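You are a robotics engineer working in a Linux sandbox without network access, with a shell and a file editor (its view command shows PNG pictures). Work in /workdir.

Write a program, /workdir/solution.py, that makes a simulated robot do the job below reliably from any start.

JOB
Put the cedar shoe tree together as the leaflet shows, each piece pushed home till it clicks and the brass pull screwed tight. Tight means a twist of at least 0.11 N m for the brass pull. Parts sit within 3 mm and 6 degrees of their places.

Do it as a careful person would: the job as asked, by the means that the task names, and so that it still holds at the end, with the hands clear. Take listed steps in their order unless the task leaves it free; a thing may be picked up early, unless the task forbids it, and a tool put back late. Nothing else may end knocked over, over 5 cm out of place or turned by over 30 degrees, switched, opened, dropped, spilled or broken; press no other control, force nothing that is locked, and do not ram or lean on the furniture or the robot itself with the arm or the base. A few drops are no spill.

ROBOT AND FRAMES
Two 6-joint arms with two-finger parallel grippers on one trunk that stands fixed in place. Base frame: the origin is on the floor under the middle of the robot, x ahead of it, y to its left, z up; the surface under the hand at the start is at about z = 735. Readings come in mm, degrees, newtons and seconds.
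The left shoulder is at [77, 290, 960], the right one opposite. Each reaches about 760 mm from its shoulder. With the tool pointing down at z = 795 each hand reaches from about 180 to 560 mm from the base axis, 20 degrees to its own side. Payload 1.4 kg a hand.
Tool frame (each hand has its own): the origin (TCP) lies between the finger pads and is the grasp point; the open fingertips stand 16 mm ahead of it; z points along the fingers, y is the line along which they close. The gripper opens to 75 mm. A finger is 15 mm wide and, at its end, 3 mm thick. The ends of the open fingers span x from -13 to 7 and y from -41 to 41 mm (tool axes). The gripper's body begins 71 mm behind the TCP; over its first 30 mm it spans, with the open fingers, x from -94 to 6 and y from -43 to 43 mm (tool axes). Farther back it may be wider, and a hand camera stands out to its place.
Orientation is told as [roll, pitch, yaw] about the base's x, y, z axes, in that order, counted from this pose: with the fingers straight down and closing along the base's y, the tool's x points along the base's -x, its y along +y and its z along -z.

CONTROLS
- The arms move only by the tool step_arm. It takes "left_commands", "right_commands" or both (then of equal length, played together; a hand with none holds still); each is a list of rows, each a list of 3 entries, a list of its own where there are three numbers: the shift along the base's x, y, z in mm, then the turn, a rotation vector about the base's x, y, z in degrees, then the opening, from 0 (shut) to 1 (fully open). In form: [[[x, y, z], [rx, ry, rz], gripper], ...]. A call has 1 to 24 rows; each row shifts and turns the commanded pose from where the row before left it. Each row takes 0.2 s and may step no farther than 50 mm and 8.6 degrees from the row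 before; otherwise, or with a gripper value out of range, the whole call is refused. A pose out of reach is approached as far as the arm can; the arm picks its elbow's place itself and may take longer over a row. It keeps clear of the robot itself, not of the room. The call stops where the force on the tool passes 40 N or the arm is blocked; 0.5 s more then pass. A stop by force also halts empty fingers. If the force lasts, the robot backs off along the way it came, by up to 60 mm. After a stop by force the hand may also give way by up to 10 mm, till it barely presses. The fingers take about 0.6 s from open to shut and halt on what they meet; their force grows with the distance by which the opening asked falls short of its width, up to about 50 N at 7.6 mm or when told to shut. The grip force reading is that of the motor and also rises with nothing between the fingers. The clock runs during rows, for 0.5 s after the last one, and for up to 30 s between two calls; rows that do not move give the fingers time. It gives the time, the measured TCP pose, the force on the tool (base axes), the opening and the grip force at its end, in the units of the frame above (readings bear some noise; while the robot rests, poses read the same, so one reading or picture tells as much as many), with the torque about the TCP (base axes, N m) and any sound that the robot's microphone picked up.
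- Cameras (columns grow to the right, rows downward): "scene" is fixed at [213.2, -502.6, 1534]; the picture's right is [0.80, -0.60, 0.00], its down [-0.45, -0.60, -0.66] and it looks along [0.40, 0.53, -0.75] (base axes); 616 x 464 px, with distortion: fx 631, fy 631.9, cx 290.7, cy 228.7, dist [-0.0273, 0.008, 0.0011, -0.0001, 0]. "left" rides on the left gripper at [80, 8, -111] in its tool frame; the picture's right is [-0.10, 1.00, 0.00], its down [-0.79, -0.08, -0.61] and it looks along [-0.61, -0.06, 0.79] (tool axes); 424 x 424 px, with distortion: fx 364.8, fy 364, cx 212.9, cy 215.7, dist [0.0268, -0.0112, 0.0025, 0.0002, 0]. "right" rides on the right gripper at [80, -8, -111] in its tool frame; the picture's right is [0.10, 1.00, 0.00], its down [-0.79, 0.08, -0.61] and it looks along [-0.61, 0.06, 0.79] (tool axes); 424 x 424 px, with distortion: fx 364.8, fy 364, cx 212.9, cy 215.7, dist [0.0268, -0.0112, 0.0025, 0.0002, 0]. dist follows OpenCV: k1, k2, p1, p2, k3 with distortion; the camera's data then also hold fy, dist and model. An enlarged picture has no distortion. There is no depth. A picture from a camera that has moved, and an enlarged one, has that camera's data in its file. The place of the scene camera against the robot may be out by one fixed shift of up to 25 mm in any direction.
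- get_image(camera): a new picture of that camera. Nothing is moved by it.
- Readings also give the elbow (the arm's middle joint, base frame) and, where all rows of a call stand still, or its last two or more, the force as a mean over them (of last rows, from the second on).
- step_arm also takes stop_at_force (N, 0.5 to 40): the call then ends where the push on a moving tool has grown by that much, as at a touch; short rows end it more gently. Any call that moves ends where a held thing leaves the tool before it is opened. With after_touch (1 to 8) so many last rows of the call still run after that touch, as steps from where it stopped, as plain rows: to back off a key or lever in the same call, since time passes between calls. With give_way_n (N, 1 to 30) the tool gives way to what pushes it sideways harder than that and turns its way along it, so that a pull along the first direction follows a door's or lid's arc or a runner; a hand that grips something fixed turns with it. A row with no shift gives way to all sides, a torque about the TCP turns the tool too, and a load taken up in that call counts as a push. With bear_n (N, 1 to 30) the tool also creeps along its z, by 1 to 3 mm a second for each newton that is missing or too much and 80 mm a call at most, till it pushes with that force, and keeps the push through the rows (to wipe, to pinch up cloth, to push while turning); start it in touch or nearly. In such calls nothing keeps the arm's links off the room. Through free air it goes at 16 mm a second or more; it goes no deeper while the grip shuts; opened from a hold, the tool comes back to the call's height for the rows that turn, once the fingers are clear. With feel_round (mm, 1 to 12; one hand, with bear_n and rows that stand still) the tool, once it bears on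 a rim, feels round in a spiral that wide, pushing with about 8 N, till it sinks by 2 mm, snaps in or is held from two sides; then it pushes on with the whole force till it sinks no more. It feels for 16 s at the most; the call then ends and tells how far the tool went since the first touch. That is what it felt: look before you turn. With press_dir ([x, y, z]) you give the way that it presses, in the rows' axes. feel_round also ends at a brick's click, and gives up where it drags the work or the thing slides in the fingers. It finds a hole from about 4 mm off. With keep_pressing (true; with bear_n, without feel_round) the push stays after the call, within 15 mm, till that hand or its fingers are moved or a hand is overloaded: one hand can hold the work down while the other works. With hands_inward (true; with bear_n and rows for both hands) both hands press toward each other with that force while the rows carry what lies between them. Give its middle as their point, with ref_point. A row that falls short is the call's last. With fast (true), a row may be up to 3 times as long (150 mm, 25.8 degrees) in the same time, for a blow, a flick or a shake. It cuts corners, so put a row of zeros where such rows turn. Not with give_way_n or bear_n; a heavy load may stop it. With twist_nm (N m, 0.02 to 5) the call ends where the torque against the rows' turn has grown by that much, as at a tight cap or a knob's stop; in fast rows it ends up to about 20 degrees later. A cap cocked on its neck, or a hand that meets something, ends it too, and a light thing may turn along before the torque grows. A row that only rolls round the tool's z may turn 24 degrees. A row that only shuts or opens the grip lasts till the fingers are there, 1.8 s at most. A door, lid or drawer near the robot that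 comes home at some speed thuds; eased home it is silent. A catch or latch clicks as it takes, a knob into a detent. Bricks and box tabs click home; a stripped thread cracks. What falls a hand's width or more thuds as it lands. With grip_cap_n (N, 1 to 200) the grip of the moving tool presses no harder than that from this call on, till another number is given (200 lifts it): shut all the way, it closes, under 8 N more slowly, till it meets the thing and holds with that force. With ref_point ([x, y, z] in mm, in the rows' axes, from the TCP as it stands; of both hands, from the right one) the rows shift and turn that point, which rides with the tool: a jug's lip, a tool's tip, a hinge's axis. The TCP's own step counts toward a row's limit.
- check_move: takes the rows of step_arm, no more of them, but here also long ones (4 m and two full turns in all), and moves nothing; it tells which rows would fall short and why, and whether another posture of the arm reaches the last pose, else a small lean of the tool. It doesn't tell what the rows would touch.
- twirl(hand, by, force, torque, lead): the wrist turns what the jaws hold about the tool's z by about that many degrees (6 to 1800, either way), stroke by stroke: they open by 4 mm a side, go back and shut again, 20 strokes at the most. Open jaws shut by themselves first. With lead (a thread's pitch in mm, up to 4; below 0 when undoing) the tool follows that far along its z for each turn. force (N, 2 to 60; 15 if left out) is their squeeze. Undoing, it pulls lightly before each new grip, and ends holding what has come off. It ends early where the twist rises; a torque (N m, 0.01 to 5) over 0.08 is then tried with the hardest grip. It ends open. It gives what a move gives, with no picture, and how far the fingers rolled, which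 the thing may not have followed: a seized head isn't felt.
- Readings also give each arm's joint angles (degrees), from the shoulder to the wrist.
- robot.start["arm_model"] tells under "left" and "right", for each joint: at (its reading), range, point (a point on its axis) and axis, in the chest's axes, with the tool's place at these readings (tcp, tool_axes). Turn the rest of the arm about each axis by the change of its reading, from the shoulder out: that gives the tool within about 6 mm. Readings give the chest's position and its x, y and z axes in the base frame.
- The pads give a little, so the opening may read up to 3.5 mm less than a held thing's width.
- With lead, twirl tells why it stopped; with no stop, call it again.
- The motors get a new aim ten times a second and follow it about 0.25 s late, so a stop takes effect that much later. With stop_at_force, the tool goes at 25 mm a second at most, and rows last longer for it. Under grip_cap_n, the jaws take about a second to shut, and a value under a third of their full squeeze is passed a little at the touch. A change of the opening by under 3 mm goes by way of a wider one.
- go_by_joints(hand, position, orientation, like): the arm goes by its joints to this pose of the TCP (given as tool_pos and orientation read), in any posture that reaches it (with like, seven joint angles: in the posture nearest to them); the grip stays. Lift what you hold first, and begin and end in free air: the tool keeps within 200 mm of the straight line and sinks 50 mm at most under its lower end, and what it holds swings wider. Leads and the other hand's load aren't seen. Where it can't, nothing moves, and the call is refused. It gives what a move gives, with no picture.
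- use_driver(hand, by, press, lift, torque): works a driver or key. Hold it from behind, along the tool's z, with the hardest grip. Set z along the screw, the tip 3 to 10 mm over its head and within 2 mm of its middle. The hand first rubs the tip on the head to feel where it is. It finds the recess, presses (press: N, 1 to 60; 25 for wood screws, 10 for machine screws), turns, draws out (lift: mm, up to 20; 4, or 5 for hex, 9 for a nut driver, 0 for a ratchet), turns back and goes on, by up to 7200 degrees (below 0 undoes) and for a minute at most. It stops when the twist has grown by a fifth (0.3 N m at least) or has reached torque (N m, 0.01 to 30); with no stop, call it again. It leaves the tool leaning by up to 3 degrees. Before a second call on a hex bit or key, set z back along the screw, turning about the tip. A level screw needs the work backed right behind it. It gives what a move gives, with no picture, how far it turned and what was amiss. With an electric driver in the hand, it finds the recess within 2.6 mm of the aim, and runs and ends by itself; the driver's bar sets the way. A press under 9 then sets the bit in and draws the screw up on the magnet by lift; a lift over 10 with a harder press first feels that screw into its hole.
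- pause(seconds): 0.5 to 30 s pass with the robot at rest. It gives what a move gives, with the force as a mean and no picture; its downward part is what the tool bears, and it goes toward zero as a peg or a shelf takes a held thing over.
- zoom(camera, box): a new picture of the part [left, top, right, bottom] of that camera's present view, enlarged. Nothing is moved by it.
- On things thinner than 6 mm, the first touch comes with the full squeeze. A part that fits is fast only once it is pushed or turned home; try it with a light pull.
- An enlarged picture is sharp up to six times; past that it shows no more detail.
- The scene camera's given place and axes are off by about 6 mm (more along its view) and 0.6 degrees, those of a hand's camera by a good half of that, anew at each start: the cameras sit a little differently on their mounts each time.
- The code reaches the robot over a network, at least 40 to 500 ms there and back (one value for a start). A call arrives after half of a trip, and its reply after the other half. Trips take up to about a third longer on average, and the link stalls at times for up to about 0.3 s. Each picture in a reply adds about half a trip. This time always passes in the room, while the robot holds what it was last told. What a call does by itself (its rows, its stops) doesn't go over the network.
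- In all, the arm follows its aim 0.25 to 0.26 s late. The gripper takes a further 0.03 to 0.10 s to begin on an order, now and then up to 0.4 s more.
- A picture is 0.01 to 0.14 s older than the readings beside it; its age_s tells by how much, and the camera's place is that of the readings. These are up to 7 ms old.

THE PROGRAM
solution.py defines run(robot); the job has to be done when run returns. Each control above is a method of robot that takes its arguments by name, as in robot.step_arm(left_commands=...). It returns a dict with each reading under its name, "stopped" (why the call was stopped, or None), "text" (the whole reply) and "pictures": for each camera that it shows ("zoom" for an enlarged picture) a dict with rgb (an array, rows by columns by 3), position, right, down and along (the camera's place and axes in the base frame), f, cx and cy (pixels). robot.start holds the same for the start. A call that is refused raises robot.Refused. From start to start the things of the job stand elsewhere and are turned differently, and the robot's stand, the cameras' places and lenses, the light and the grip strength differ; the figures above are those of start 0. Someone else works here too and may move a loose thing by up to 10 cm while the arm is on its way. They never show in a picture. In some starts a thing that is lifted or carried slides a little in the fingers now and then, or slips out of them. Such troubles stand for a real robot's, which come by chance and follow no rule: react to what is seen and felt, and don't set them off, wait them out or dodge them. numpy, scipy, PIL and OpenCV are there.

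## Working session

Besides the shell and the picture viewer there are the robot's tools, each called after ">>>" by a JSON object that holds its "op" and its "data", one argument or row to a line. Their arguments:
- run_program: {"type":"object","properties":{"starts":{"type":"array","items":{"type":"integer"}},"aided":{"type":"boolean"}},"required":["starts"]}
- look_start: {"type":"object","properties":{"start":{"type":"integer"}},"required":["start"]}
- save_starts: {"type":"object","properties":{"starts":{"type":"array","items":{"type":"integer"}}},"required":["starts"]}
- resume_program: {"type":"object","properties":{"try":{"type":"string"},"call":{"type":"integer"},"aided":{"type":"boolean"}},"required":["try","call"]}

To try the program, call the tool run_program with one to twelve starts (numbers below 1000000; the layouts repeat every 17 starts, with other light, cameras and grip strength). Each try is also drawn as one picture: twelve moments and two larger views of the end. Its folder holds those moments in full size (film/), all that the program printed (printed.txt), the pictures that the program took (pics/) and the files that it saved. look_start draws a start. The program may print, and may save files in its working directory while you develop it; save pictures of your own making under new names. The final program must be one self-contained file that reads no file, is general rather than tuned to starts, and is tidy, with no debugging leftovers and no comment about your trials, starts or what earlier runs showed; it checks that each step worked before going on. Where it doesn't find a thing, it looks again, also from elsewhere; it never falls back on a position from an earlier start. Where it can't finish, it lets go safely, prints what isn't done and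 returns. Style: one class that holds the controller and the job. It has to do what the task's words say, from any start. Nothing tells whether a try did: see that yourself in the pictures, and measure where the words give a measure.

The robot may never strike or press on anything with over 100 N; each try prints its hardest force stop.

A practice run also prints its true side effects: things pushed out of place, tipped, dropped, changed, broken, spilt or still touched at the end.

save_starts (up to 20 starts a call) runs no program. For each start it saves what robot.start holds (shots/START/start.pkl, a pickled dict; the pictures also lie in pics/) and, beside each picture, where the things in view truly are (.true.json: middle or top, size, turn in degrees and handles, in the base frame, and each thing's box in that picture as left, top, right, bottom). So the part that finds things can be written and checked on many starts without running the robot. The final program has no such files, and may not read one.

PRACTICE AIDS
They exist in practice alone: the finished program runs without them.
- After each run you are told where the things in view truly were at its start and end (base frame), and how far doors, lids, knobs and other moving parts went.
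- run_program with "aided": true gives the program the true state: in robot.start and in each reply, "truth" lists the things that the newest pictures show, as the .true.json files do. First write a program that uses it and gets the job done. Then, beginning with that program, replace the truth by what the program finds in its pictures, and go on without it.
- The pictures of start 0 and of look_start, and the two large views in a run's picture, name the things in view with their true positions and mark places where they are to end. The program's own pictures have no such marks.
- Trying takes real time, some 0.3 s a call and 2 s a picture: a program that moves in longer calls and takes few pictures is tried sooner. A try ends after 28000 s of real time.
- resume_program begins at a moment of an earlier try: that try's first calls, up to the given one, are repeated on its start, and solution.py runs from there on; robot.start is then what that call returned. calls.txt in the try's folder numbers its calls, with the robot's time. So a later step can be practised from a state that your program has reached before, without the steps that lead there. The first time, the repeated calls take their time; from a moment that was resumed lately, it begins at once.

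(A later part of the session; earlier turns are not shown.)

```bash
cd /workdir; cat src/04_move.py src/05_job.py
```

```text
    def look(self, arm, *wanted):
        """Takes a picture and follows all parts in it. True if the wanted ones are seen."""
        view = self.picture(arm)
        if not arm.calibrated and arm.gap > FULL_GAP - 2:
            arm.calibrated = bool(self.track(view, None, view.grippers[arm.name][:4]))
        for thing in sorted(self.things, key=lambda thing: thing.holder is not arm):
            needed, known = among(thing, wanted), thing.pose is not None
            seen = known and self.track(view, thing, thing.pieces, needed)
            if seen is None and thing.holes and inverse(self.seen_from(view, thing))[0, 3] < -60:
                seen = self.track(view, thing, thing.holes, needed) or None
            if not seen and (needed or (seen is False and known and not thing.holder)):
                seen = self.detect(view, thing) or seen
            if seen and among(thing, self.tubes) and thing.pose[2, 3] > TABLE + 10:
                self.beds[thing.name] = apply(thing.pose, BED)
            thing.seen = seen
        return all(thing.seen for thing in wanted)

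    def see(self, arm, *wanted, dimly=()):
        """Makes sure, with a second picture if need be, that these things are in sight; of those
        that may show only dimly, that they have not gone."""
        for _ in range(2):
            self.look(arm, *wanted, *dimly)
            missing = [thing for thing in wanted if not thing.seen]
            missing += [thing for thing in dimly if thing.seen is False]
            if not missing:
                return
        raise Trouble(f"the {missing[0].name} is not where it should be")

    # ---- Moving

    def drive(self, arm, path, **options):
        """Sends an arm through commanded poses. Gives the reason if it was stopped."""
        rows = []
        for pose in path:
            start, step = arm.command, stride(arm.command, pose)
            count = 1 + int(max(np.linalg.norm(step[:3]) / 49, np.linalg.norm(step[3:]) / 8.4))
            for share in np.arange(1, count + 1) / count:
                step = stride(arm.command, between(start, pose, share))
                shift, turn = step[:3].round(1), step[3:].round(2)
                rows.append([shift.tolist(), turn.tolist(), arm.opening])
                spot = arm.command[:3, 3] + shift
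                arm.command = frame(turn=turn) @ arm.command
                arm.command[:3, 3] = spot
        for first in range(0, len(rows), 24):
            commands = {arm.name + "_commands": rows[first:first + 24]}
            try:
                reply = self.sense(self.robot.step_arm(**commands, **options))
            except self.robot.Refused as refusal:
                arm.command, arm.astray = arm.read, True
                raise Trouble(f"a move was refused ({refusal})") from refusal
            arm.astray |= "out of reach" in reply["text"]
            if reply["stopped"]:
                for hand in self.arms:
                    hand.command, hand.astray = hand.read, True
                return reply["stopped"]
        return None

    def commands(self, arm, poses, loads=None):
        """Commands that take the tool through true poses, allowing for friction and for loads."""
        q, path = arm.q + arm.offsets, []
        for index, pose in enumerate(poses):
            before, q = q, joints_for(arm, pose, q)[0]
            arm.way = np.clip((q - before) / 0.04, -1, 1)
            arm.aim = q - arm.offsets + arm.sag + FRICTION * arm.way
            if loads is not None:
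                force, point = loads[index]
                wrench = np.r_[np.degrees(force), np.cross(point - pose[:3, 3], force)] / 1000
                arm.aim = arm.aim + np.degrees(forward(arm, q)[1].T @ wrench / STIFFNESS)
            count = 1 + int(np.abs(q - before)[:3].max() / 9)
            path += [forward(arm, arm.aim - (q - before) * left / count)[0]
                     for left in reversed(range(count))]
        return path

    def glide(self, arm, *goals, speed):
        """Moves through true poses, wherever that ends; speed is in mm a row."""
        path = self.commands(arm, paced(self.tool(arm), goals, speed))
        stopped = self.drive(arm, path + path[-1:] * 2)
        if stopped:
            raise Trouble(f"the {arm.name} arm was stopped ({stopped})")

    def move(self, arm, *goals, speed=40.0, corrections=0, within=16.0):
        """Moves through free air, learning by how much the arm sags. After a stop the pose that
        the robot aims at is not known well (astray), and is taken from where the arm ends up."""
        for _ in range(1 + corrections + arm.astray):
            astray, arm.astray = arm.astray, False
            self.glide(arm, *goals, speed=speed)
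            goals, miss = goals[-1:], stride(self.tool(arm), goals[-1])
            distance = np.linalg.norm(miss[:3])
            if astray or arm.astray:
                arm.command = forward(arm, arm.q + arm.sag + FRICTION * arm.way)[0]
            elif distance > 16:
                break
            else:
                lag = np.clip(arm.aim - arm.q - FRICTION * arm.way, -2.5, 2.5)
                arm.sag = arm.sag + 0.5 * np.abs(arm.way) * (lag - arm.sag)
            if distance < 1.0 and np.linalg.norm(miss[3:]) < 0.5:
                break
        if distance > within:
            arm.astray = True
            raise Trouble(f"the {arm.name} hand fell {distance:.0f} mm short of its goal")

    def travel(self, arm, goal, height=100.0):
        """Moves to a pose with the tool this high over the table, turning as the wrist allows."""
        start, level = self.tool(arm), TABLE + height
        step = stride(start, goal)
        if np.linalg.norm(step[:2]) < 25 and np.abs(step[3:]).max() < 30:
            return self.move(arm, goal)
        first, last = [shifted(end, (0, 0, max(0.0, level - end[2, 3]))) for end in (start, goal)]
        return self.move(arm, first, *self.arc(arm, first, last), goal)

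    def arc(self, arm, first, last):
        """Poses on the straight line from one to another, turned as the joints would turn them."""
        q_first, q_last = joints_for(arm, first, arm.q)[0], self.posture(arm, last)[0]
        route = []
        for share in np.linspace(0, 1, 2 + int(np.abs(q_last - q_first).max() / 30))[1:-1]:
            pose = forward(arm, q_first + share * (q_last - q_first))[0]
            pose[:3, 3] = between(first, last, share)[:3, 3]
            route.append(pose)
        return route + [last]

    def set_gap(self, arm, gap, rows=1, **options):
        arm.opening = float(np.clip(gap / FULL_GAP, 0, 1))
        self.drive(arm, [arm.command] * rows, **options)

    def posture(self, arm, pose, margin=0.0):
        """The joint angles for a pose, with the elbow up, and by how much they miss it."""
        toward = pose[:2, 3] - arm.points[0, :2]
        bearing = np.degrees(np.arctan2(toward[1], toward[0]))
        roll = (heading(pose @ DOWN) - bearing + 180) % 360 - 180
        signs = np.sign([arm.axes[0, 2], -arm.axes[5] @ arm.zero_pose[:3, 2]])
        seed = np.array([signs[0] * bearing, 40, 110, 30, 90, signs[1] * np.clip(roll, -100, 100)])
        return joints_for(arm, pose, seed, margin)

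    def reachable(self, arm, pose, points=(), spare=0.0):
        """Whether the arm reaches a pose with the hand clear of shelf, table and these points."""
        for part in self.hand:
            x, _, z = apply(pose, part.points).T
            planes = solid(part, pose, 3.0)[1]
            if (z < np.where(x < SHELF[0], SHELF[1], TABLE + 3)).any():
                return False
            if len(points) and (points @ planes[:, :3].T + planes[:, 3]).max(1).min() < 0:
                return False
        return self.posture(arm, pose, LEEWAY + spare)[1] < 0.5

    # ---- Finding and handling parts

    def lookout(self, arm, spot, height=340.0):
        """A pose from which the arm's camera sees a spot on the table above the fingertips."""
        toward = np.subtract(spot, arm.points[0, :2])
        bearing = np.degrees(np.arctan2(toward[1], toward[0]))
        back = max(np.linalg.norm(toward) - 190, 130)
        lean = np.degrees(np.arctan2(back, height)) - 24
        over = frame((*spot, TABLE + height), (0, 0, bearing))
        return over @ frame((-back, 0, 0), (0, -lean, 0)) @ DOWN @ frame((-80, 0, 111))

    def park(self, arm):
        goal = hand_pose((300, np.sign(arm.points[0, 1]) * 300, TABLE + 190), 0, 5)
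        if np.linalg.norm(stride(self.tool(arm), goal)) > 30:
            self.travel(arm, goal, height=170)

    def survey(self, wanted, strict=True):
        """Looks over the table, from one place after another, till these things are found."""
        lost = [thing.last for thing in wanted if thing.pose is None and thing.last is not None]
        for name, spot in [("left" if y > 0 else "right", (x, y)) for x, y in lost] + LOOKOUTS:
            arm, other = self.arms if name == "left" else self.arms[::-1]
            found = all(thing.pose is not None for thing in wanted)
            if (found and arm.calibrated) or any(thing.holder is arm for thing in self.things):
                continue
            if abs(other.read[1, 3]) < 200:
                self.park(other)
            arm.opening = 1.0
            self.travel(arm, self.lookout(arm, spot), height=170)
            self.look(arm, *wanted)
        for thing in wanted:
            if strict and thing.pose is None:
                raise Trouble(f"the {thing.name} is not to be found")

    def plan_grasp(self, arm, thing, grip, lying=None):
        """The reachable grasp nearest to the wanted one, or None: a turn of the thing's frame,
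        the tool's pose in the thing's frame, and that pose squared up in the turned frame."""
        lying, points = self.where(thing) if lying is None else lying, self.obstacles(thing)
        options = [(lean, roll, yaw, turn) for lean in grip.leans for yaw in grip.yaws
                   for roll in range(-grip.roll, grip.roll + 1, 4) for turn in grip.turns]
        options.sort(key=lambda o: abs(o[0] - grip.leans[0]) + 1.5 * abs(o[1])
                     + abs(o[2] - grip.yaws[0]) + abs(o[3] - grip.turns[0]) / 12)
        tip = (*grip.tip[:2], max(grip.tip[2], TABLE + 1 - lying[2, 3]))
        for lean, roll, yaw, turn in options:
            turn, grasp = frame(turn=(0, 0, turn)), hand_pose(tip, yaw, lean, roll)
            if self.approachable(arm, lying @ turn @ grasp, points):
                return Record(turn=turn, pose=turn @ grasp,
                              square=hand_pose(tip, grip.yaws[0], lean))
        return None

    def approachable(self, arm, pose, points, spare=0.0):
        return all(self.reachable(arm, end, points, spare) for end in (pose, pose @ frame(HOVER)))

    def close_in(self, arm, thing, grip):
        """Finds a thing and brings the open fingers round it, following it if it is moved."""
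        for _ in range(5):
            if thing.pose is None:
                self.survey([thing])
            other = self.left if arm is self.right else self.right
            if not any(part.holder is other for part in self.things):
                self.park(other)
            grasp, planned = self.plan_grasp(arm, thing, grip), self.where(thing)
            if grasp is None:
                self.forget(thing)
                raise Trouble(f"the {thing.name} is out of reach")
            arm.opening = 1.0
            for back in HOVER, (0, 0, -grip.clearance):
                self.travel(arm, self.where(thing) @ grasp.pose @ frame(back))
                if not self.look(arm, thing):
                    self.forget(thing)
                    break
                moved = twist(planned, self.where(thing))
                if np.linalg.norm(moved[:3]) > 30 or abs(moved[5]) > 10:
                    break
            else:
                arm.opening = grip.gap / FULL_GAP
                goal = self.where(thing) @ grasp.pose
                self.move(arm, goal @ frame((0, 0, 5 - grip.clearance)))
                self.move(arm, goal, speed=15, corrections=2, within=7.0)
                return grasp
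        raise Trouble(f"the {thing.name} could not be kept in sight")

    def pick(self, arm, thing, grip=None):
        """Grips a thing and sees how it sits in the fingers."""
        grip = grip or thing.grip
        grasp = self.close_in(arm, thing, grip)
        lying = self.where(thing)
        thing.origin = lying @ grasp.turn
        self.set_gap(arm, 0, grip_cap_n=grip.force)
        if abs(arm.gap - grip.width) < 5:
            miss = twist(lying @ grasp.turn @ grasp.square, self.tool(arm)) * [1, 0, 1, 0, 1, 0]
            thing.holder, thing.pose = arm, inverse(nudged(grasp.square, miss))
            self.doubt(thing, 1.0, 1.5, afresh=True)
            if self.look(arm, thing) or self.look(arm, thing):
                return
        self.lay(thing, lying, 10.0, 10.0)
        self.withdraw(arm, grip.gap)
        raise Trouble(f"the {thing.name} could not be gripped")

    def bring(self, thing, pose, **options):
        """Moves a held thing through free air, straight to a pose."""
        self.move(thing.holder, pose @ inverse(thing.pose), **options)

    def ease(self, thing, pose, speed):
        """Moves a held thing toward a pose, where it may touch something."""
        self.glide(thing.holder, pose @ inverse(thing.pose), speed=speed)

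    def safe_level(self, thing, route):
        """The height at which a held thing and the hand pass over all along these poses."""
        bodies = [np.vstack([part.points for part in thing.pieces])]
        bodies += [apply(inverse(thing.pose), part.points) for part in self.hand]
        points, level = self.obstacles(thing), TABLE
        for pose in paced(route[0], route[1:], 15):
            flat = inverse(frame(pose[:3, 3], (0, 0, heading(pose))))
            spots = apply(flat, points)[:, :2]
            for body in bodies:
                corners = apply(flat @ pose, body)
                low, high = corners.min(0), corners.max(0)
                under = ((spots > low[:2] - (10, 20)) & (spots < high[:2] + (10, 20))).all(1)
                level = max(level, points[under, 2].max(initial=TABLE - 13) + 25 - low[2])
        return level

    def carry(self, thing, pose):
        """Carries a held thing to above a pose, as low as the way allows and keeping to the
        robot's side of the table; then sees whether it has slid in the fingers."""
        start = self.where(thing)
        corner = between(start, pose, 0.5)
        if pose[0, 3] < start[0, 3]:
            corner[:2, 3] = pose[0, 3], start[1, 3]
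        route = start, corner, pose
        level = max(self.safe_level(thing, route), start[2, 3], pose[2, 3] + 10)
        route = [shifted(stop, (0, 0, level - stop[2, 3])) @ inverse(thing.pose) for stop in route]
        self.move(thing.holder, *route, speed=30)
        self.see(thing.holder, thing)

    def put_down(self, thing, pose):
        arm = thing.holder
        self.carry(thing, pose)
        self.bring(thing, shifted(pose, (0, 0, 10)), speed=20)
        self.see(arm, thing)
        self.ease(thing, shifted(pose, (0, 0, -2)), speed=5)
        self.lay(thing, self.where(thing))
        self.withdraw(arm, arm.gap + 16)
        self.see(arm, thing)

    def withdraw(self, arm, gap):
        """Opens the fingers, draws them back along their length and opens them wide."""
        self.set_gap(arm, gap, rows=2)
        self.move(arm, self.tool(arm) @ frame((0, 0, -60)), speed=15)
        arm.opening = 1.0
        self.move(arm, self.tool(arm) @ frame((25, 0, -35)))

    # ---- Room to work

    def obstacles(self, *apart_from):
        """Points on all that is known to stand on the table."""
        points = list(self.beds.values()) + [np.full((1, 3), 1e4)]
        for thing in self.things:
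            if thing.pose is not None and not thing.holder and not among(thing, apart_from):
                for part in thing.pieces:
                    middle = part.points.mean(0)
                    points += [apply(thing.pose, middle + (part.points[::2] - middle) * share)
                               for share in (1.0, 0.6, 0.2)]
        return np.vstack(points)

    def find_site(self, thing, areas, best, swings, suits):
        """The place nearest to the best x, y and heading that has these areas free and suits."""
        points, sites = self.obstacles(thing), []
        for x, y, swing in product(range(248, 490, 8), range(-280, best[1] + 141, 20), swings):
            site = on_table(x, y, best[2] + swing)
            free = room(site, areas, points)
            cost = 0.2 * abs(x - best[0]) + 0.06 * abs(y - best[1]) + 12 * abs(swing) / max(swings)
            if free > 10:
                sites.append((cost - min(free, 25), site))
        sites.sort(key=lambda entry: entry[0])
        return next((site for _, site in sites[:400] if suits(site)), None)

    def within_reach(self, works, points, spare, site):
        return all(self.reachable(getattr(self, name), site @ hand_pose(*pose), points, spare)
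                   for work in works for name, *pose in work.poses)

    def stage(self, part, work):
        """Moves the toe, if need be, to a place for this work; best to one for all that follows."""
        toe, points = self.where(self.toe), self.obstacles(self.toe, part)
        if (toe[0, 3] < NEAR and room(toe, work.areas, points) > 0
                and self.within_reach([work], points, 0.0, toe)):
            return
        self.pick(self.right, self.toe)
        for works in [work, REAR_WORK], [work]:
            site = self.find_site(self.toe, [area for each in works for area in each.areas],
                                  (325, -80, -90), (0, -8, 8, -16, 16),
                                  partial(self.within_reach, works, points, 3.0))
            if site is not None:
                return self.put_down(self.toe, site)
        raise Trouble("there is no room to work")

    def relay_pull(self, arm, grip, rest):
        """Lays the pull down in this way where it can be taken further; False if out of reach."""
        pull, points = self.pull, self.obstacles(self.pull)
        grasp = self.plan_grasp(arm, pull, grip)

        def suits(site):
            if not self.approachable(arm, site @ rest.pose @ grasp.square, points, 2.0):
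                return False
            if rest is pull.rests[0]:
                return self.plan_grasp(self.left, pull, SCREW_GRIP, on_table(*site[:2, 3], 0))
            return any(self.approachable(arm, site @ pose, points, 5.0) for pose in righting)

        righting = [rest.pose @ hand_pose(way.tip, way.yaws[0], way.leans[0])
                    for way in RIGHTING_GRIPS]
        if not grasp:
            return False
        best = 400, 0, heading(self.where(pull) @ grasp.turn)
        site = self.find_site(pull, [(-40, 40, -40, 40)], best, range(-90, 91, 30), suits)
        if site is None:
            return False
        self.pick(arm, pull, grip)
        self.put_down(pull, site @ rest.pose)
        return True

    def ready_pull(self):
        """Sees to it that the pull stands where the left hand can take it from above."""
        upright, fallen = self.pull.rests
        for _ in range(4):
            if self.pull.pose[2, 2] < 0.9:
                ways = [(grip, upright) for grip in RIGHTING_GRIPS]
                ways += [(grip, fallen) for grip in SHIFTING_GRIPS]
            elif self.plan_grasp(self.left, self.pull, SCREW_GRIP):
                return
            else:
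                ways = [(FETCH_GRIP, upright)]
            if not any(self.relay_pull(arm, *way) for way in ways for arm in self.arms[::-1]):
                break
        self.forget(self.pull)
        raise Trouble("the brass pull cannot be stood up within reach")
```

```bash
cd /workdir; cat src/06_steps.py; cat src/dev.py src/xf.py; cat tools/build.sh tools/ed.py; cat scratch/t13.py
```

```text
    # ---- The job

    def misfit(self, thing, seat):
        """How far a thing is from its seat in the toe's frame."""
        return twist(self.where(self.toe) @ frame(seat), self.where(thing))

    def seat_pose(self, seat, offset=(0, 0, 0)):
        return self.where(self.toe) @ frame(np.add(seat, offset))

    def attach(self, thing, seat):
        """Notes that a thing has become part of the toe."""
        self.toe.pieces = self.toe.pieces + [placed(part, frame(seat)) for part in thing.pieces]
        self.things = [other for other in self.things if other is not thing]

    def wing_on_pins(self, out):
        miss = self.misfit(self.wing, WING_SEAT)
        return abs(miss[0]) < 3 and -out < miss[1] < 3 and abs(miss[5]) < 5

    def offer_wing(self):
        """Stands the wing just before the tips of its pins."""
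        arm, toe, wing = self.right, self.toe, self.wing
        self.pick(arm, wing)
        self.carry(wing, self.seat_pose(WING_SEAT, (0, -28, 0)))
        for offset in (0, -25, 12), (0, -16.5, 2.5):
            before = self.where(toe)
            self.bring(wing, self.seat_pose(WING_SEAT, offset), speed=12, corrections=2)
            self.see(arm, wing, dimly=[toe])
            if np.linalg.norm(twist(before, self.where(toe))) > 15:
                raise Trouble("the toe block has been moved")
        self.bring(wing, self.seat_pose(WING_SEAT, (0, -16.5, 1.5)), speed=8, corrections=3)
        self.ease(wing, self.seat_pose(WING_SEAT, (0, -16.5, -1)), speed=8)
        self.lay(wing, self.where(wing))
        self.set_gap(arm, arm.gap + 6, rows=3)
        self.move(arm, shifted(self.tool(arm), (0, 0, 55)), speed=12)
        self.inspect_wing()

    def inspect_wing(self):
        """Looks at toe and wing from above, where both show in full."""
        self.doubt(self.toe, 2.0, 2.0)
        self.doubt(self.wing, 2.0, 2.0)
        self.right.opening = 1.0
        self.move(self.right, self.where(self.toe) @ hand_pose((55, -15, 87), 180, 20))
        self.see(self.right, self.toe, self.wing)

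    def slide_wing(self):
        """Slides the wing onto its pins with the side of the shut fingers."""
        arm = self.right
        arm.opening = 0.0

        def beside(y, z):
            return self.where(self.toe) @ hand_pose((42, y, z), 180, 20)

        self.move(arm, beside(-66, 55), beside(-66, 5), speed=12, corrections=1)
        for y in -51, -45, -42:
            self.glide(arm, beside(y, 5), speed=2)
            finger = apply(inverse(self.where(self.wing)) @ self.tool(arm), (0, 0, 16))[1]
            self.wing.pose = self.wing.pose @ frame((0, max(0.0, finger + 45), 0))
            self.doubt(self.wing, 3.0, 2.0)
            self.doubt(self.toe, 2.0, 2.0)
            self.look(arm, self.wing, self.toe)
            if self.wing_on_pins(3):
                break
        self.move(arm, beside(-54, 5), beside(-54, 60), speed=15)
        self.inspect_wing()

    def squeeze_wing(self):
        """Squeezes toe and wing together, as far forward as the fingers go round them."""
        arm = self.right
        self.close_in(arm, self.toe, PAIR_GRIP)
        start, forward_axis = self.tool(arm), self.where(self.toe)[:3, 0]
        for ahead, force in (4, 15), (4, 40), (7, 40), (9, 60):
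            if self.clicks == self.fitted:
                self.set_gap(arm, FULL_GAP)
                self.glide(arm, shifted(start, forward_axis * ahead), speed=3)
                self.set_gap(arm, 0, rows=3, grip_cap_n=force)
        self.withdraw(arm, FULL_GAP)
        self.inspect_wing()

    def fit_wing(self):
        if not self.wing_on_pins(7):
            self.stage(self.wing, WING_WORK)
            self.offer_wing()
            if not self.wing_on_pins(24):
                raise Trouble("the side wing does not face its pins")
            self.slide_wing()
            if not self.wing_on_pins(7):
                raise Trouble("the side wing does not go onto its pins")
        self.squeeze_wing()
        if not (self.clicks > self.fitted and self.wing_on_pins(3)):
            raise Trouble("the side wing does not click")
        self.attach(self.wing, WING_SEAT)
        self.toe.grip = PAIR_GRIP

    def steady(self):
        """Sets the right hand's fingertips on the toe and holds it down on the table."""
        before = self.where(self.toe)
        self.close_in(self.right, self.toe, STEADY_GRIP)
        if np.linalg.norm(twist(before, self.where(self.toe))) > 30:
            raise Trouble("the toe block has been moved")
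        self.bear_down(8.0)

    def bear_down(self, drop=0.0):
        """Presses on the toe with the right hand; any stop of either arm ends this."""
        arm, goal = self.right, shifted(self.tool(self.right), (0, 0, -drop))
        loads = [(self.where(self.toe)[:3, :3] @ [-0.12, 0, -1] * force, apply(goal, (0, 0, 12)))
                 for force in (0, 1, 4, 8, 13, 13, 13)]
        self.drive(arm, self.commands(arm, [goal] * len(loads), loads))
        self.doubt(self.toe, 1.5, 1.0)

    def let_toe_go(self):
        self.move(self.right, shifted(self.tool(self.right), (0, 0, 45)), speed=15)
        self.doubt(self.toe, 1.5, 1.0)
        self.park(self.right)

    def thrust(self, thing, seat, ahead, force):
        """Moves a held thing on along its line and pushes. Gives how far it has yet to go."""
        arm = thing.holder
        goal = self.seat_pose(seat, (self.misfit(thing, seat)[0] + ahead, 0, 0.3))
        load = goal[:3, 0] * force, apply(goal, thing.middle * [0, 1, 1])
        aim = self.commands(arm, [goal @ inverse(thing.pose)], [load])[-1]
        if self.drive(arm, [between(arm.command, aim, 0.5)] + [aim] * 3):
            self.bear_down()
        return -self.misfit(thing, seat)[0]

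    def push_home(self, thing, seat):
        """Pushes harder wherever the thing sticks. True once it has clicked in its seat."""
        force, clicks, short = 0.0, self.clicks, -self.misfit(thing, seat)[0]
        while self.clicks == clicks and short > -8 and force < (5 if short > 12 else 9.5):
            before, short = short, self.thrust(thing, seat, 4.0, force)
            if self.clicks == clicks and before - short < 1.5:
                force += 1.5
        if self.clicks > clicks:
            short = self.thrust(thing, seat, 0.0, min(force + 3, 8))
        self.thrust(thing, seat, 0.0, 0.0)
        return self.clicks > clicks and short < 8

    def fit_from_behind(self, thing, seat):
        """Pushes a tube or the heel home while the other hand holds the toe."""
        arm, toe, ready = self.left, self.toe, (-SOCKET - 45, 0, 0)
        self.stage(thing, REAR_WORK)
        self.pick(arm, thing)
        if thing is not self.heel:
            # A tube hides the toe from behind, so the toe is first seen from above.
            self.carry(thing, self.seat_pose(seat, (20, 0, 70 - seat[2])))
            self.see(arm, toe)
        self.carry(thing, self.seat_pose(seat, ready))
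        self.steady()
        for across, up in SEARCH[:1] + SEARCH[:7]:
            aim = np.add(seat, (0, across, up))
            self.bring(thing, self.seat_pose(aim, (-SOCKET - 28, 0, 1)), speed=15, corrections=1)
            self.see(arm, thing, dimly=[toe])
            self.bring(thing, self.seat_pose(aim, (-SOCKET - 6, 0, 0.5)), speed=12, corrections=2)
            self.see(arm, thing)
            if self.push_home(thing, aim):
                self.attach(thing, seat)
                toe.holes = toe.holes[1:]
                self.withdraw(arm, arm.gap + 16)
                self.let_toe_go()
                return
            self.ease(thing, self.seat_pose(aim, (-SOCKET - 10, 0, 0.5)), speed=4)
            self.doubt(toe, 3.0, 2.0)
        raise Trouble(f"the {thing.name} does not go home")

    def over_stud(self, height, yaw):
        """A pose on the stud's axis, this high above the heel."""
        return frame(self.seat_pose(PULL_SEAT, (0, 0, height))[:3, 3], (0, 0, yaw))

    def pull_height(self):
        """Sees how high the pull, standing free on the stud, is above the heel."""
        arm, pull = self.left, self.pull
        pull.holder, pull.pose = None, self.over_stud(3, 0)
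        self.doubt(pull, 3.0, 0.0, afresh=True)
        self.doubt(self.toe, 1.0, 1.0)
        self.see(arm, self.toe, pull)
        middle = apply(pull.pose, pull.middle)
        ray = middle - self.camera(Record(arm=arm))[:3, 3]
        off_axis = middle[:2] - self.over_stud(0, 0)[:2, 3]
        if np.linalg.norm(off_axis) > 10 or pull.pose[2, 3] < TABLE + 40:
            raise Trouble("the brass pull is not on its stud")
        height = pull.pose[2, 3] - self.over_stud(0, 0)[2, 3]
        return height - ray[2] * (off_axis @ ray[:2]) / (ray[:2] @ ray[:2])

    def swing(self, first, last, height, press=0.0, **options):
        """Turns the left hand about the stud, its fingertips this high above the heel."""
        arm = self.left
        yaws = np.linspace(first, last, 2 + int(abs(last - first) / 8))[1:]
        poses = [self.over_stud(height, yaw) @ hand_pose((0, 0, 0), 0) for yaw in yaws]
        loads = [(np.array([0, 0, -press * (2 < count < len(poses))]), pose[:3, 3])
                 for count, pose in enumerate(poses, 1)]
        path = self.commands(arm, poses, loads)
        return self.drive(arm, path + path[-1:] * 2, **options)

    def start_pull(self, first, last):
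        """Sets the pull on the stud and gives it its first turn."""
        arm, pull = self.left, self.pull
        self.pick(arm, pull)
        self.carry(pull, self.over_stud(12, first))
        self.steady()
        self.bring(pull, self.over_stud(26, first), speed=10, corrections=1)
        self.see(arm, pull, self.toe)
        for across, along in SEARCH:
            aim = frame((along, across, 0))
            self.bring(pull, self.over_stud(17, first) @ aim, speed=10, corrections=1)
            self.see(arm, pull, self.toe)
            self.bring(pull, self.over_stud(14.5, first) @ aim, speed=5, corrections=3)
            self.ease(pull, self.over_stud(3, first) @ aim, speed=2)
            self.see(arm, pull, self.toe)
            miss = self.misfit(pull, PULL_SEAT)
            if miss[2] < 9 and np.hypot(*miss[:2]) < 6:
                tips = apply(self.tool(arm), (0, 0, 16))[2] - self.over_stud(0, 0)[2, 3]
                self.swing(first, last, tips, press=2.0)
                return
            self.ease(pull, shifted(self.where(pull), (0, 0, 17 - miss[2])), speed=5)
        raise Trouble("the brass pull does not go onto its stud")

    def tighten(self, first):
        """Turns the pull on in small steps. True once the twist shows that it is tight."""
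        arm, twists = self.left, [0.0]
        for yaw in np.arange(first, first - 45, -3.0):
            self.swing(yaw, yaw - 3, 9)
            twists.append(arm.twist)
            if min(twists[-2:]) > TIGHT:
                return True
        return np.mean(twists[-4:]) > 0.8 * TIGHT

    def screw_pull(self, first, last):
        """Turns the pull down, stroke by stroke, till it is tight."""
        arm, seated = self.left, False
        for _ in range(45):
            self.set_gap(arm, 35)
            self.swing(heading(self.tool(arm) @ DOWN), first, 9)
            height = self.pull_height()
            self.swing(first, first, 9)
            self.set_gap(arm, 0, grip_cap_n=45 if seated else 20)
            if seated and self.tighten(first):
                return
            seated = self.swing(first, last, 9, press=1.5 * (height > 4), twist_nm=0.1)
            if seated:
                self.bear_down()
        raise Trouble("the brass pull does not come tight")

    def fit_pull(self):
        arm, pull = self.left, self.pull
        started = pull.pose[2, 3] > TABLE + 40
        if not started:
            self.stage(pull, REAR_WORK)
            self.ready_pull()
        upright = hand_pose((0, 0, 0), 0)
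        yaws = [yaw for yaw in range(-120, 51, 10)
                if self.reachable(arm, self.over_stud(9, yaw) @ upright, spare=-3.0)]
        if len(yaws) < 5:
            raise Trouble("the stud is out of reach")
        if started:
            self.steady()
            self.set_gap(arm, 46)
            self.travel(arm, self.over_stud(45, max(yaws)) @ upright)
            self.pull_height()
            self.move(arm, self.over_stud(9, max(yaws)) @ upright, speed=15, within=7.0)
        else:
            self.start_pull(max(yaws), min(yaws))
        self.screw_pull(max(yaws), min(yaws))
        self.withdraw(arm, 40)
        if self.pull_height() > 3:
            raise Trouble("the brass pull is tight but not down")
        self.attach(pull, PULL_SEAT)
        self.let_toe_go()

    # ---- Mishaps, and the job as a whole

    def free_hand(self, arm):
        """Puts what a hand holds back where it was, and takes the hand out of the way."""
        for thing in self.things:
            if thing.holder is arm:
                try:
                    self.see(arm, thing)
                    self.put_down(thing, thing.origin)
                except Trouble:
                    self.lower_blindly(thing)
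        if self.tool(arm)[2, 3] < TABLE + 85:
            self.withdraw(arm, arm.gap + 10)
        self.park(arm)

    def lower_blindly(self, thing):
        """Brings whatever may still be in the fingers down to the table, and forgets the thing."""
        arm = thing.holder
        if arm and arm.gap > thing.grip.width - 6:
            depth = max(self.where(thing)[2, 3] - TABLE, 0.0)
            self.drive(arm, [shifted(arm.command, (0, 0, -depth))], stop_at_force=12)
        self.forget(thing)

    def recover(self):
        """Frees both hands after a mishap; what was not seen has to be found anew."""
        for arm in self.arms[::-1]:
            for _ in range(2):
                try:
                    self.free_hand(arm)
                    break
                except Trouble as trouble:
                    print(f"Trouble with the {arm.name} hand: {trouble}.")
            joints = arm.slot + np.arange(6)
            self.cov[joints, joints] += 0.25
        for thing in self.things:
            if thing.seen is False:
                self.forget(thing)

    def attempt(self, part, step):
        """Tries a step till its part is fitted."""
        self.fitted = self.clicks
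        for _ in range(8):
            try:
                self.survey([self.toe, part])
                step()
            except Trouble as trouble:
                print(f"Trouble with the {part.name}: {trouble}.")
                self.recover()
            if not among(part, self.things):
                return True
        return False

    def run(self):
        steps = [(self.wing, self.fit_wing)]
        steps += [(tube, partial(self.fit_from_behind, tube, seat))
                  for tube, seat in zip(self.tubes, TUBE_SEATS)]
        steps += [(self.heel, partial(self.fit_from_behind, self.heel, HEEL_SEAT)),
                  (self.pull, self.fit_pull)]
        self.survey(self.things, strict=False)
        while steps and self.attempt(*steps[0]):
            steps.pop(0)
        self.recover()
        if steps:
            print("Not fitted:", ", ".join(part.name for part, _ in steps) + ".")
        else:
            print("The shoe tree is put together.")


def run(robot):
    ShoeTreeJob(robot).run()


# ======== development harness (not part of the final program)
import pickle, os, sys, time, traceback, copy
np.set_printoptions(suppress=True, linewidth=200, precision=1)
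TRUE = {'cedar toe block': ('toe', 78.3, (58, 13, 26)), 'cedar side wing': ('wing', -40.7, (51, -27.4, 24)),
        'cedar heel block': ('heel', -113.5, (-31.4, 1.4, 25))}
class Proxy:
    Refused = None
    def __init__(s, robot, n=0):
        s.r = robot; s.start = robot.start; s.n = n; s.Refused = robot.Refused; s.truth = {}; s.log = []; s.last = robot.start
    def __getattr__(s, name):
        f = getattr(s.r, name)
        def call(**kw):
            out = f(**kw); s.n += 1
            if 't' in out: s.last = out
            s.any = out
            for t in out.get('truth') or []: s.truth[t['name']] = t
            lines = [l for l in out.get('text', '').split('\n') if not l.startswith(('t:', 'left_', 'right_', 'chest', 'left joints', 'right joints', 'Picture', 'picture'))]
            if name not in ('get_image', 'zoom') and (lines or out['stopped']): print(f'  [{s.n}] {name}:', ' | '.join(lines)[:400], out['stopped'] or '')
            s.log.append((name, kw, {k: v for k, v in out.items() if k != 'pictures'}))
            return out
        return call
class Dev(ShoeTreeJob):
    def say(s, *a): print(f'[{s.robot.n}]', *a)
    def point(s, name):
        d = {k: v for k, v in s.__dict__.items() if k not in ('robot', 'shots', 'view')}
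        pickle.dump((s.robot.n, d), open(f'cp_{name}.pkl', 'wb')); s.say('CHECKPOINT', name, 't', s.robot.last['t'])
    def picture(s, arm, *a, **k):
        s.flush(); before = pickle.dumps({k: v for k, v in s.__dict__.items() if k not in ('robot', 'shots', 'view')})
        v = super().picture(arm, *a, **k); r = s.robot.any
        pic = list(r['pictures'].values())[0]
        s.view = (v, pic['rgb'], s.robot.n); v.notes = []
        pickle.dump((before, r), open(f'v{s.robot.n:03d}.pkl', 'wb'))
        return v
    def sense(s, reply):
        s.flush(); return super().sense(reply)
    def flush(s):
        if getattr(s, 'view', None) is None: return
        v, rgb, n = s.view; s.view = None
        im = np.ascontiguousarray(rgb[..., ::-1])
        for t in s.things + [None]:
            if t is not None and t.pose is None: continue
            for part in (t.pieces if t else v.grippers[v.arm.name][:2]):
                P, _ = outline(v, part, s.seen_from(v, t), 7)
                for p in project(v, P):
                    if abs(p).max() < 2000: cv2.circle(im, tuple(np.round(p * 4).astype(int).tolist()), 2, (0, 255, 0) if t else (255, 255, 0), -1, cv2.LINE_AA, 2)
        cv2.putText(im, f'{n} {v.arm.name}', (4, 14), 0, 0.5, (255, 0, 0), 1, cv2.LINE_AA)
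        cv2.imwrite(f'o{n:03d}.jpg', im)
    def fit(s, view, thing, *a, **k):
        f = super().fit(view, thing, *a, **k); view.lastfit = f; view.notes.append(round(float(f.quality),2)); return f
    def track(s, view, thing, *a, **k):
        view.notes=[]; old = s.seen_from(view, thing); r = super().track(view, thing, *a, **k); f = view.lastfit
        if r is not None or getattr(thing,'holder',None) or (a[1:] and a[1]): s.say(f'track {view.arm.name} {thing.name if thing else "fingers"}{" held" if thing and thing.holder else ""}: {r} q={view.notes} shown={f.shown:.2f} n={f.count}', twist(old, s.seen_from(view, thing)) if r else '', s.versus(thing) if r else '')
        return r
    def detect(s, view, thing, *a, **k):
        r = super().detect(view, thing, *a, **k)
        if r or thing.pose is not None: s.say(f'detect {view.arm.name} {thing.name}: {r}', (s.where(thing)[:3, 3], round(heading(s.where(thing)))) if r else '', s.versus(thing) if r else '')
        return r
    def versus(s, thing):
        if thing is None: return ''
        for k, (n, dy, c) in TRUE.items():
            if getattr(s, n) is thing and k in s.robot.truth:
                t = s.robot.truth[k]; W = s.where(thing)
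                return f"vs truth {apply(W, c) - t['centre']} "
        return ''
    def glide(s, arm, *goals, **k):
        super().glide(arm, *goals, **k)
        s.say(f'move {arm.name} to {goals[-1][:3, 3]} miss {stride(goals[-1], s.tool(arm))}')
    def set_gap(s, arm, gap, **k):
        super().set_gap(arm, gap, **k); s.say(f'gap {arm.name} {gap} -> {arm.gap} force {s.robot.last[arm.name + "_grip_force"]}')
    def scene(s, spot=None, half=70):
        p = s.robot.get_image(camera='scene')['pictures']['scene'] if not hasattr(s, 'scenecam') else s.scenecam
        s.scenecam = {k: v for k, v in p.items() if k != 'rgb'}
        if spot is not None:
            d = np.subtract(spot, p['position']); z = d @ p['along']; u = p['cx'] + p['f'] * (d @ p['right']) / z; v = p['cy'] + p['f'] * (d @ p['down']) / z
            u = int(np.clip(u, half, 616 - half)); v = int(np.clip(v, half * .75 + 1, 463 - half * .75))
            im = s.robot.zoom(camera='scene', box=[u - half, int(v - half * .75), u + half, int(v + half * .75)])['pictures']['zoom']['rgb']
            cv2.imwrite(f'o{s.robot.n:03d}.jpg', im[..., ::-1])
def boot(robot, path=None):
    if path is None: return Dev(Proxy(robot))
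    n, d = pickle.load(open(path, 'rb')); job = Dev.__new__(Dev); job.__dict__.update(d); job.robot = Proxy(robot, n)
    return job
def run(robot):
    job = boot(robot, globals().get('RESUME'))
    real = sys.stdout; sys.stdout = open('log.txt', 'w')
    try: experiment(job)
    except Exception: traceback.print_exc(file=sys.stdout)
    job.flush(); pickle.dump(job.robot.log, open('log.pkl', 'wb')); job.point('end')
    sys.stdout.close(); sys.stdout = real; lines = open('log.txt').read().split('\n')
    print('\n'.join(l[:110] for l in lines if l.startswith(('Trouble', 'Not fitted', 'The shoe')) or 'Error' in l or 'CHECKPOINT end' in l)[-700:])
def refresh(job):
    new = ShoeTreeJob(Proxy(type('R', (), dict(start=pickle.load(open('/workdir/shots/2/start.pkl', 'rb')), Refused=None))))
    for t in job.things:
        n = [o for o in new.things if o.name == t.name][0]
        for k, v in n.__dict__.items():
            if k not in ('pose', 'holder'): setattr(t, k, v)
class Dev2(Dev):
    def attempt(s, part, step):
        s.flush(); s.point(part.name.replace(' ', '_')); return super().attempt(part, step)
    def recover(s):
        s.say('RECOVER'); s.mishaps = getattr(s, 'mishaps', 0) + 1
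        if (s.robot.last['t'] > 800 or s.mishaps > 5) and among(s.pull, s.things): raise ValueError('dev limit')
        return super().recover()
    def pick(s, arm, thing, grip=None):
        s.say('PICK', arm.name, thing.name); return super().pick(arm, thing, grip)
    def put_down(s, thing, pose):
        s.say('PUT', thing.name, pose[:3, 3], round(heading(pose))); return super().put_down(thing, pose)
    def thrust(s, thing, seat, ahead, force):
        r = super().thrust(thing, seat, ahead, force); s.say(f'thrust {ahead} {force} -> {s.misfit(thing, seat)} F {s.robot.last["left_force"]}'); return r
    def swing(s, first, last, height, press=0.0, **o):
        r = super().swing(first, last, height, press, **o); s.say(f'swing {first:.0f} {last:.0f} h {height:.1f} -> {heading(s.tool(s.left) @ DOWN):.0f} twist {s.left.twist} {r or ""}'); return r
    def pull_height(s):
        r = super().pull_height(); s.say(f'pull height {r:.1f}'); return r
    def wing_on_pins(s, out):
        s.say('wing misfit', s.misfit(s.wing, WING_SEAT)); return super().wing_on_pins(out)
def experiment(j):
    j.__class__ = Dev2
    j.run()
#!/bin/sh
# usage: build.sh [dev files...]  -> solution.py
cd /workdir
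cat src/00_head.py src/shapes.txt src/02_helpers.py src/03_core.py src/04_move.py src/05_job.py src/06_steps.py "$@" > ${OUT:-solution.py}
def sub(path, old, new, count=1):
    s=open(path).read(); assert s.count(old)==count, (path, old, s.count(old)); open(path,'w').write(s.replace(old,new))
def span(path, first, last, new):
    s=open(path).read(); a=s.index(first); b=s.index(last,a) if last else len(s); open(path,'w').write(s[:a]+new+s[b:])
H,P,C,M,J,S=['/workdir/src/'+n for n in ('00_head.py','02_helpers.py','03_core.py','04_move.py','05_job.py','06_steps.py')]
__import__('sys').path.insert(0,'tools'); __import__('sys').path.insert(0,'scratch')
import io,contextlib
with contextlib.redirect_stdout(io.StringIO()): from t2 import *
f=lambda p:None if p is None else (int(p[0,3]),int(p[1,3]),round(heading(p)))
class Dry(ShoeTreeJob):
    def pick(s,arm,thing,grip=None):
        G=s.plan_grasp(arm,thing,grip or thing.grip); s.notes.append(f'{arm.name[0]}:{thing.name.split()[0]}'+('NONE!' if G is None else str(np.round(twist(G.square,inverse(G.turn)@G.pose)[3:]).astype(int).tolist()).replace(' ','').replace('[0,0,0]','')))
    def put_down(s,thing,pose): s.lay(thing,pose); s.notes.append(str(f(pose)).replace(' ',''))
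def layout(s):
    P=truth(s); j=Dry(Fake(pickle.load(open(f'shots/{s}/start.pkl','rb')))); j.notes=[]
    j.toe.pose,j.wing.pose,j.heel.pose,j.pull.pose=P['toe'],P['wing'],P['heel'],on_table(*P['pull'][:2,3],0)
    for t,y in zip(j.tubes,(20,-20)):
        R=P['rest']; R=R if heading(R)<0 else R@frame(turn=(0,0,180)); t.pose=R@frame((0,y,18)); j.beds[t.name]=apply(t.pose,BED)
    return j
def dry(j):
    j.stage(j.wing,WING_WORK); j.pick(j.right,j.wing); j.attach(j.wing,WING_SEAT); j.toe.grip=PAIR_GRIP
    for t,q in list(zip(j.tubes,TUBE_SEATS))+[(j.heel,HEEL_SEAT)]:
        j.stage(t,REAR_WORK); j.pick(j.left,t); j.attach(t,q)
        if j.plan_grasp(j.right,j.toe,STEADY_GRIP) is None: j.notes.append('STEADY NONE!')
if __name__=='__main__':
  for s in range(17):
    j=layout(s); t0=time.time()
    try:
        dry(j); j.stage(j.pull,REAR_WORK); j.ready_pull(); j.pick(j.left,j.pull)
        yaws=[yaw for yaw in range(-120,51,10) if j.reachable(j.left,j.over_stud(9,yaw)@hand_pose((0,0,0),0),spare=-3)]; j.notes.append(f'{min(yaws)}..{max(yaws)}')
    except Trouble as e: j.notes.append(str(e))
    print(s,*j.notes,round(time.time()-t0,1))
```

```bash
cd /workdir; cat scratch/t2.py; tools/build.sh src/dev.py src/xf.py; OUT=scratch/sol.py tools/build.sh; time python3 scratch/t13.py; cat scratch/t17.py tools/offline.py
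```

```text
__import__('sys').path.insert(0,'tools')
from offline import *
st=pickle.load(open('shots/6/start.pkl','rb')); job=ShoeTreeJob(Fake(st))
arm=job.right
for q in([0,40,120,30,90,0],[0,60,60,80,90,0],[0,70,40,88,90,0],[0,80,20,88,90,0],[0,40,120,30,90,50],[-30,40,120,30,90,0]):
    T=forward(arm,np.array(q,float))[0]; print(q,T[:3,3],T[:3,2],heading(T@DOWN))
def truth(s):
    T={}
    for c in('scene','left','right'):
        for t in json.load(open(f'shots/{s}/pics/000_{c}.true.json'))['things']: T[t['name']]=t
    P={}
    for n,k,dy,c in(('toe','cedar toe block',78.3,(58,13,0)),('wing','cedar side wing',-40.7,(51,-27.4,0)),('heel','cedar heel block',-113.5,(-31.4,1.4,0)),('rest','tube rest',0,(0,0,0)),('pull','brass pull',0,(0,0,0))):
        t=T[k]; P[n]=on_table(*t['centre'][:2],t['yaw']+dy)@frame(-np.array(c))
    return P
if __name__=='__main__':
  for s in range(17):
    P=truth(s); out=[]
    for n,arm,tip,yaw,leans in(('toe',job.right,(37,11.5,6),180,(25,)),('wing',job.right,(33,-28.5,15),180,(20,)),('heel',job.left,(-25,0,12),0,(25,)),('rest',job.left,(-10,20,9),0,(25,)),('rest',job.left,(-10,-20,9),0,(25,))):
        ok=[]
        for lean in leans:
            for roll in sorted(range(-30,31,3),key=abs):
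                G=P[n]@hand_pose(tip,yaw,lean,roll)
                if job.reachable(arm,G) and job.reachable(arm,G@frame((25,0,-95))): ok.append((lean,roll)); break
        out.append(f'{n} {ok}')
    print(s,*out)
0 r:toe (296,-80,-90) r:side l:first l:second l:heel[-8,0,2] r:brass (368,140,40) l:brass -120..50 5.8
1 r:toe (328,-120,-90) r:side r:toe (280,60,-98) l:first l:second l:heel r:brass (408,100,0) l:brass -120..50 4.3
2 r:toe (328,-80,-90) r:side l:first l:second l:heel r:brass (416,40,0) l:brass -120..50 0.5
3 r:toe (296,-80,-90) r:side l:first l:second l:heel r:brass (400,-40,40) l:brass -120..50 0.5
4 r:toe (328,-80,-90) r:side l:first[-4,0,1] l:second l:heel[-2,0,-6] r:brass (416,0,0) l:brass -120..50 0.5
5 r:toe (328,-120,-90) r:side r:toe (288,-20,-90) l:first l:second l:heel r:brass (408,140,0) l:brass -120..50 4.1
6 r:toe (336,-140,-98) r:side[3,0,12] l:first[-2,0,-6] l:second[-2,0,-6] l:heel r:brass (440,0,0) l:brass -120..50 2.8
7 r:toe[4,0,-1] (312,-100,-90) r:side[6,0,17] l:first l:second l:heel[-1,0,-6] r:brass (408,120,0) l:brass -120..50 0.9
8 r:toe[4,0,-1] (328,-80,-90) r:side[4,0,11] l:first[-15,0,5] l:second[-8,0,3] l:heel[-8,0,2] r:brass (416,20,0) l:brass -120..50 1.2
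9 r:toe (304,40,-90) r:side l:first l:second l:heel the brass pull cannot be stood up within reach 0.3
10 r:toe (336,-180,-90) r:side r:toe (416,60,-74) l:first l:second l:heel the brass pull cannot be stood up within reach 14.0
11 r:toe[4,0,-1] (328,-80,-90) r:side l:first l:second l:heel r:brass (408,120,0) l:brass -120..50 0.5
12 r:toe (312,-80,-90) r:side l:first l:second l:heel r:brass (408,-40,40) l:brass -120..50 0.5
13 r:toe (328,-80,-90) r:side[3,0,12] l:first[-4,0,1] l:second l:heel r:brass (416,0,0) l:brass -120..50 0.7
14 r:toe (296,-80,-90) r:side l:first l:second l:heel r:brass (408,140,0) l:brass -120..50 1.0
15 r:toe (328,-140,-90) r:side r:toe (464,0,-90) l:first r:toe (464,0,-90) l:second r:toe (464,0,-90) l:heel[-11,1,-9] r:toe (472,20,-90) r:brass (376,140,60) l:brass -120..50 15.1
16 r:toe (296,-80,-90) r:side[2,0,6] l:first l:second l:heel r:brass (408,100,0) l:brass -120..50 1.0
__import__('sys').path.insert(0,'tools')
from offline import *
ims=[]
for f in sys.argv[2:]:
    job,arm,rgb=load(f); view=job.picture(arm); thing=[t for t in job.things if sys.argv[1] in t.name][0]
    fits=[]; orig=job.fit
    def fit(*a,**k):
        r=orig(*a,**k); fits.append(r); return r
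    job.fit=fit
    if thing.pose is not None: print('track',job.track(view,thing,thing.pieces))
    n=len(fits); print('detect',job.detect(view,thing))
    print(f,[(round(r.quality,2),round(r.shown,2)) for r in fits],n)
    good=[r for r in fits if hasattr(r,'pose')]
    if good: ims.append(edges(job,view,rgb,thing,thing.pieces,max(good,key=lambda r:r.quality).pose))
cv2.imwrite('scratch/a.png',np.hstack(ims))
import sys,pickle,json,time,importlib.util,subprocess,os
import numpy as np,cv2
sys.path.insert(0,'tools'); from mont import montage
np.set_printoptions(suppress=True,linewidth=200,precision=1)
subprocess.run('tools/build.sh',env=dict(os.environ,OUT='scratch/sol.py'),check=True)
sys.path.insert(0,'scratch'); import sol; from sol import *
class Fake:
    def __init__(s,st): s.start=st; s.reply=st
    def get_image(s,camera): return s.reply
def draw(job,view,rgb,things,k=1):
    im=cv2.resize(np.ascontiguousarray(rgb[...,::-1]),None,fx=k,fy=k)
    for t in things:
        if t is not None and t.pose is None: continue
        pieces=t.pieces if t else view.grippers[view.arm.name][:2]
        for part in pieces:
            P,n=outline(view,part,job.seen_from(view,t),4)
            for p in project(view,P):
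                if abs(p).max()<2000: cv2.circle(im,tuple(np.round(((p+.5)*k-.5)*4).astype(int)),3,(0,255,0) if t else (255,255,0),-1,cv2.LINE_AA,2)
    return im
def replay(path):
    before,r=pickle.load(open(path,'rb')); job=ShoeTreeJob.__new__(ShoeTreeJob); job.__dict__.update(pickle.loads(before))
    refresh(job); job.robot=Fake(r); name=list(r['pictures'])[0]; arm=getattr(job,name); view=job.picture(arm)
    return job,view,r['pictures'][name]['rgb']

def refresh(job):
    new=ShoeTreeJob(Fake(pickle.load(open('shots/2/start.pkl','rb'))))
    for t in job.things:
        n=[o for o in new.things if o.name==t.name][0]
        merged=len(t.pieces)>1 and t.name=='toe block'
        for k,v in n.__dict__.items():
            if k not in('pose','holder') : setattr(t,k,v)
        if merged: t.pieces=t.pieces+new.wing.pieces

def load(path):
    before,r=pickle.load(open(path,'rb')); job=ShoeTreeJob.__new__(ShoeTreeJob); job.__dict__.update(pickle.loads(before))
    new=ShoeTreeJob(Fake(pickle.load(open('shots/2/start.pkl','rb'))))
    for k,v in new.__dict__.items(): job.__dict__.setdefault(k,v)
    for a,b in list(zip(job.arms,new.arms))+[(t,[o for o in new.things if o.name==t.name][0]) for t in job.things]:
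        for k,v in b.__dict__.items(): a.__dict__.setdefault(k,v)
    job.robot=Fake(r); name=list(r['pictures'])[0]; arm=getattr(job,name)
    return job,arm,r['pictures'][name]['rgb']
def edges(job,view,rgb,thing,pieces,pose,k=3,crop=True):
    """green: close edge, yellow: edge but far, red: none"""
    im=cv2.resize(np.ascontiguousarray(rgb[...,::-1]),None,fx=k,fy=k,interpolation=cv2.INTER_CUBIC); allp=[]
    others=[solid(p,q,MARGINS[p.material]) for p,q in job.solids(view,thing)]
    for part in pieces:
        scale=max(apply(pose,part.points)[:,2].mean(),60)/view.focal[0]
        P,N=outline(view,part,pose,max(2,1.2/scale)); px=project(view,P)
        keep=((px>5)&(px<view.size-6)).all(1)
        keep[keep]=~covered(P[keep],part.material,others+[solid(o,pose,.3) for o in pieces if o is not part])
        if not keep.any(): continue
        P,N,px=P[keep],N[keep],px[keep]; off,found=find_edges(view,px,N,part.material,np.ceil(max(1.5,.8/scale))); allp.append(px)
        for p,o,f in zip(px,off,found):
            cv2.circle(im,tuple(np.round(((p+.5)*k-.5)*4).astype(int)),6,(0,0,255) if not f else (0,255,0) if abs(o*scale)<max(.45,.8*scale) else (0,255,255),-1,cv2.LINE_AA,2)
    if crop and allp:
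        px=np.vstack(allp); c=(px.min(0)+px.max(0))/2; h=max((px.max(0)-px.min(0)).max()/2+15,40)
        M=np.float32([[1,0,-(c[0]-h)*k],[0,1,-(c[1]-h)*k]]); im=cv2.warpAffine(im,M,(int(2*h*k),)*2); im=cv2.resize(im,(600,600))
    return im
real	0m54.097s
user	0m54.199s
sys	0m0.058s
```

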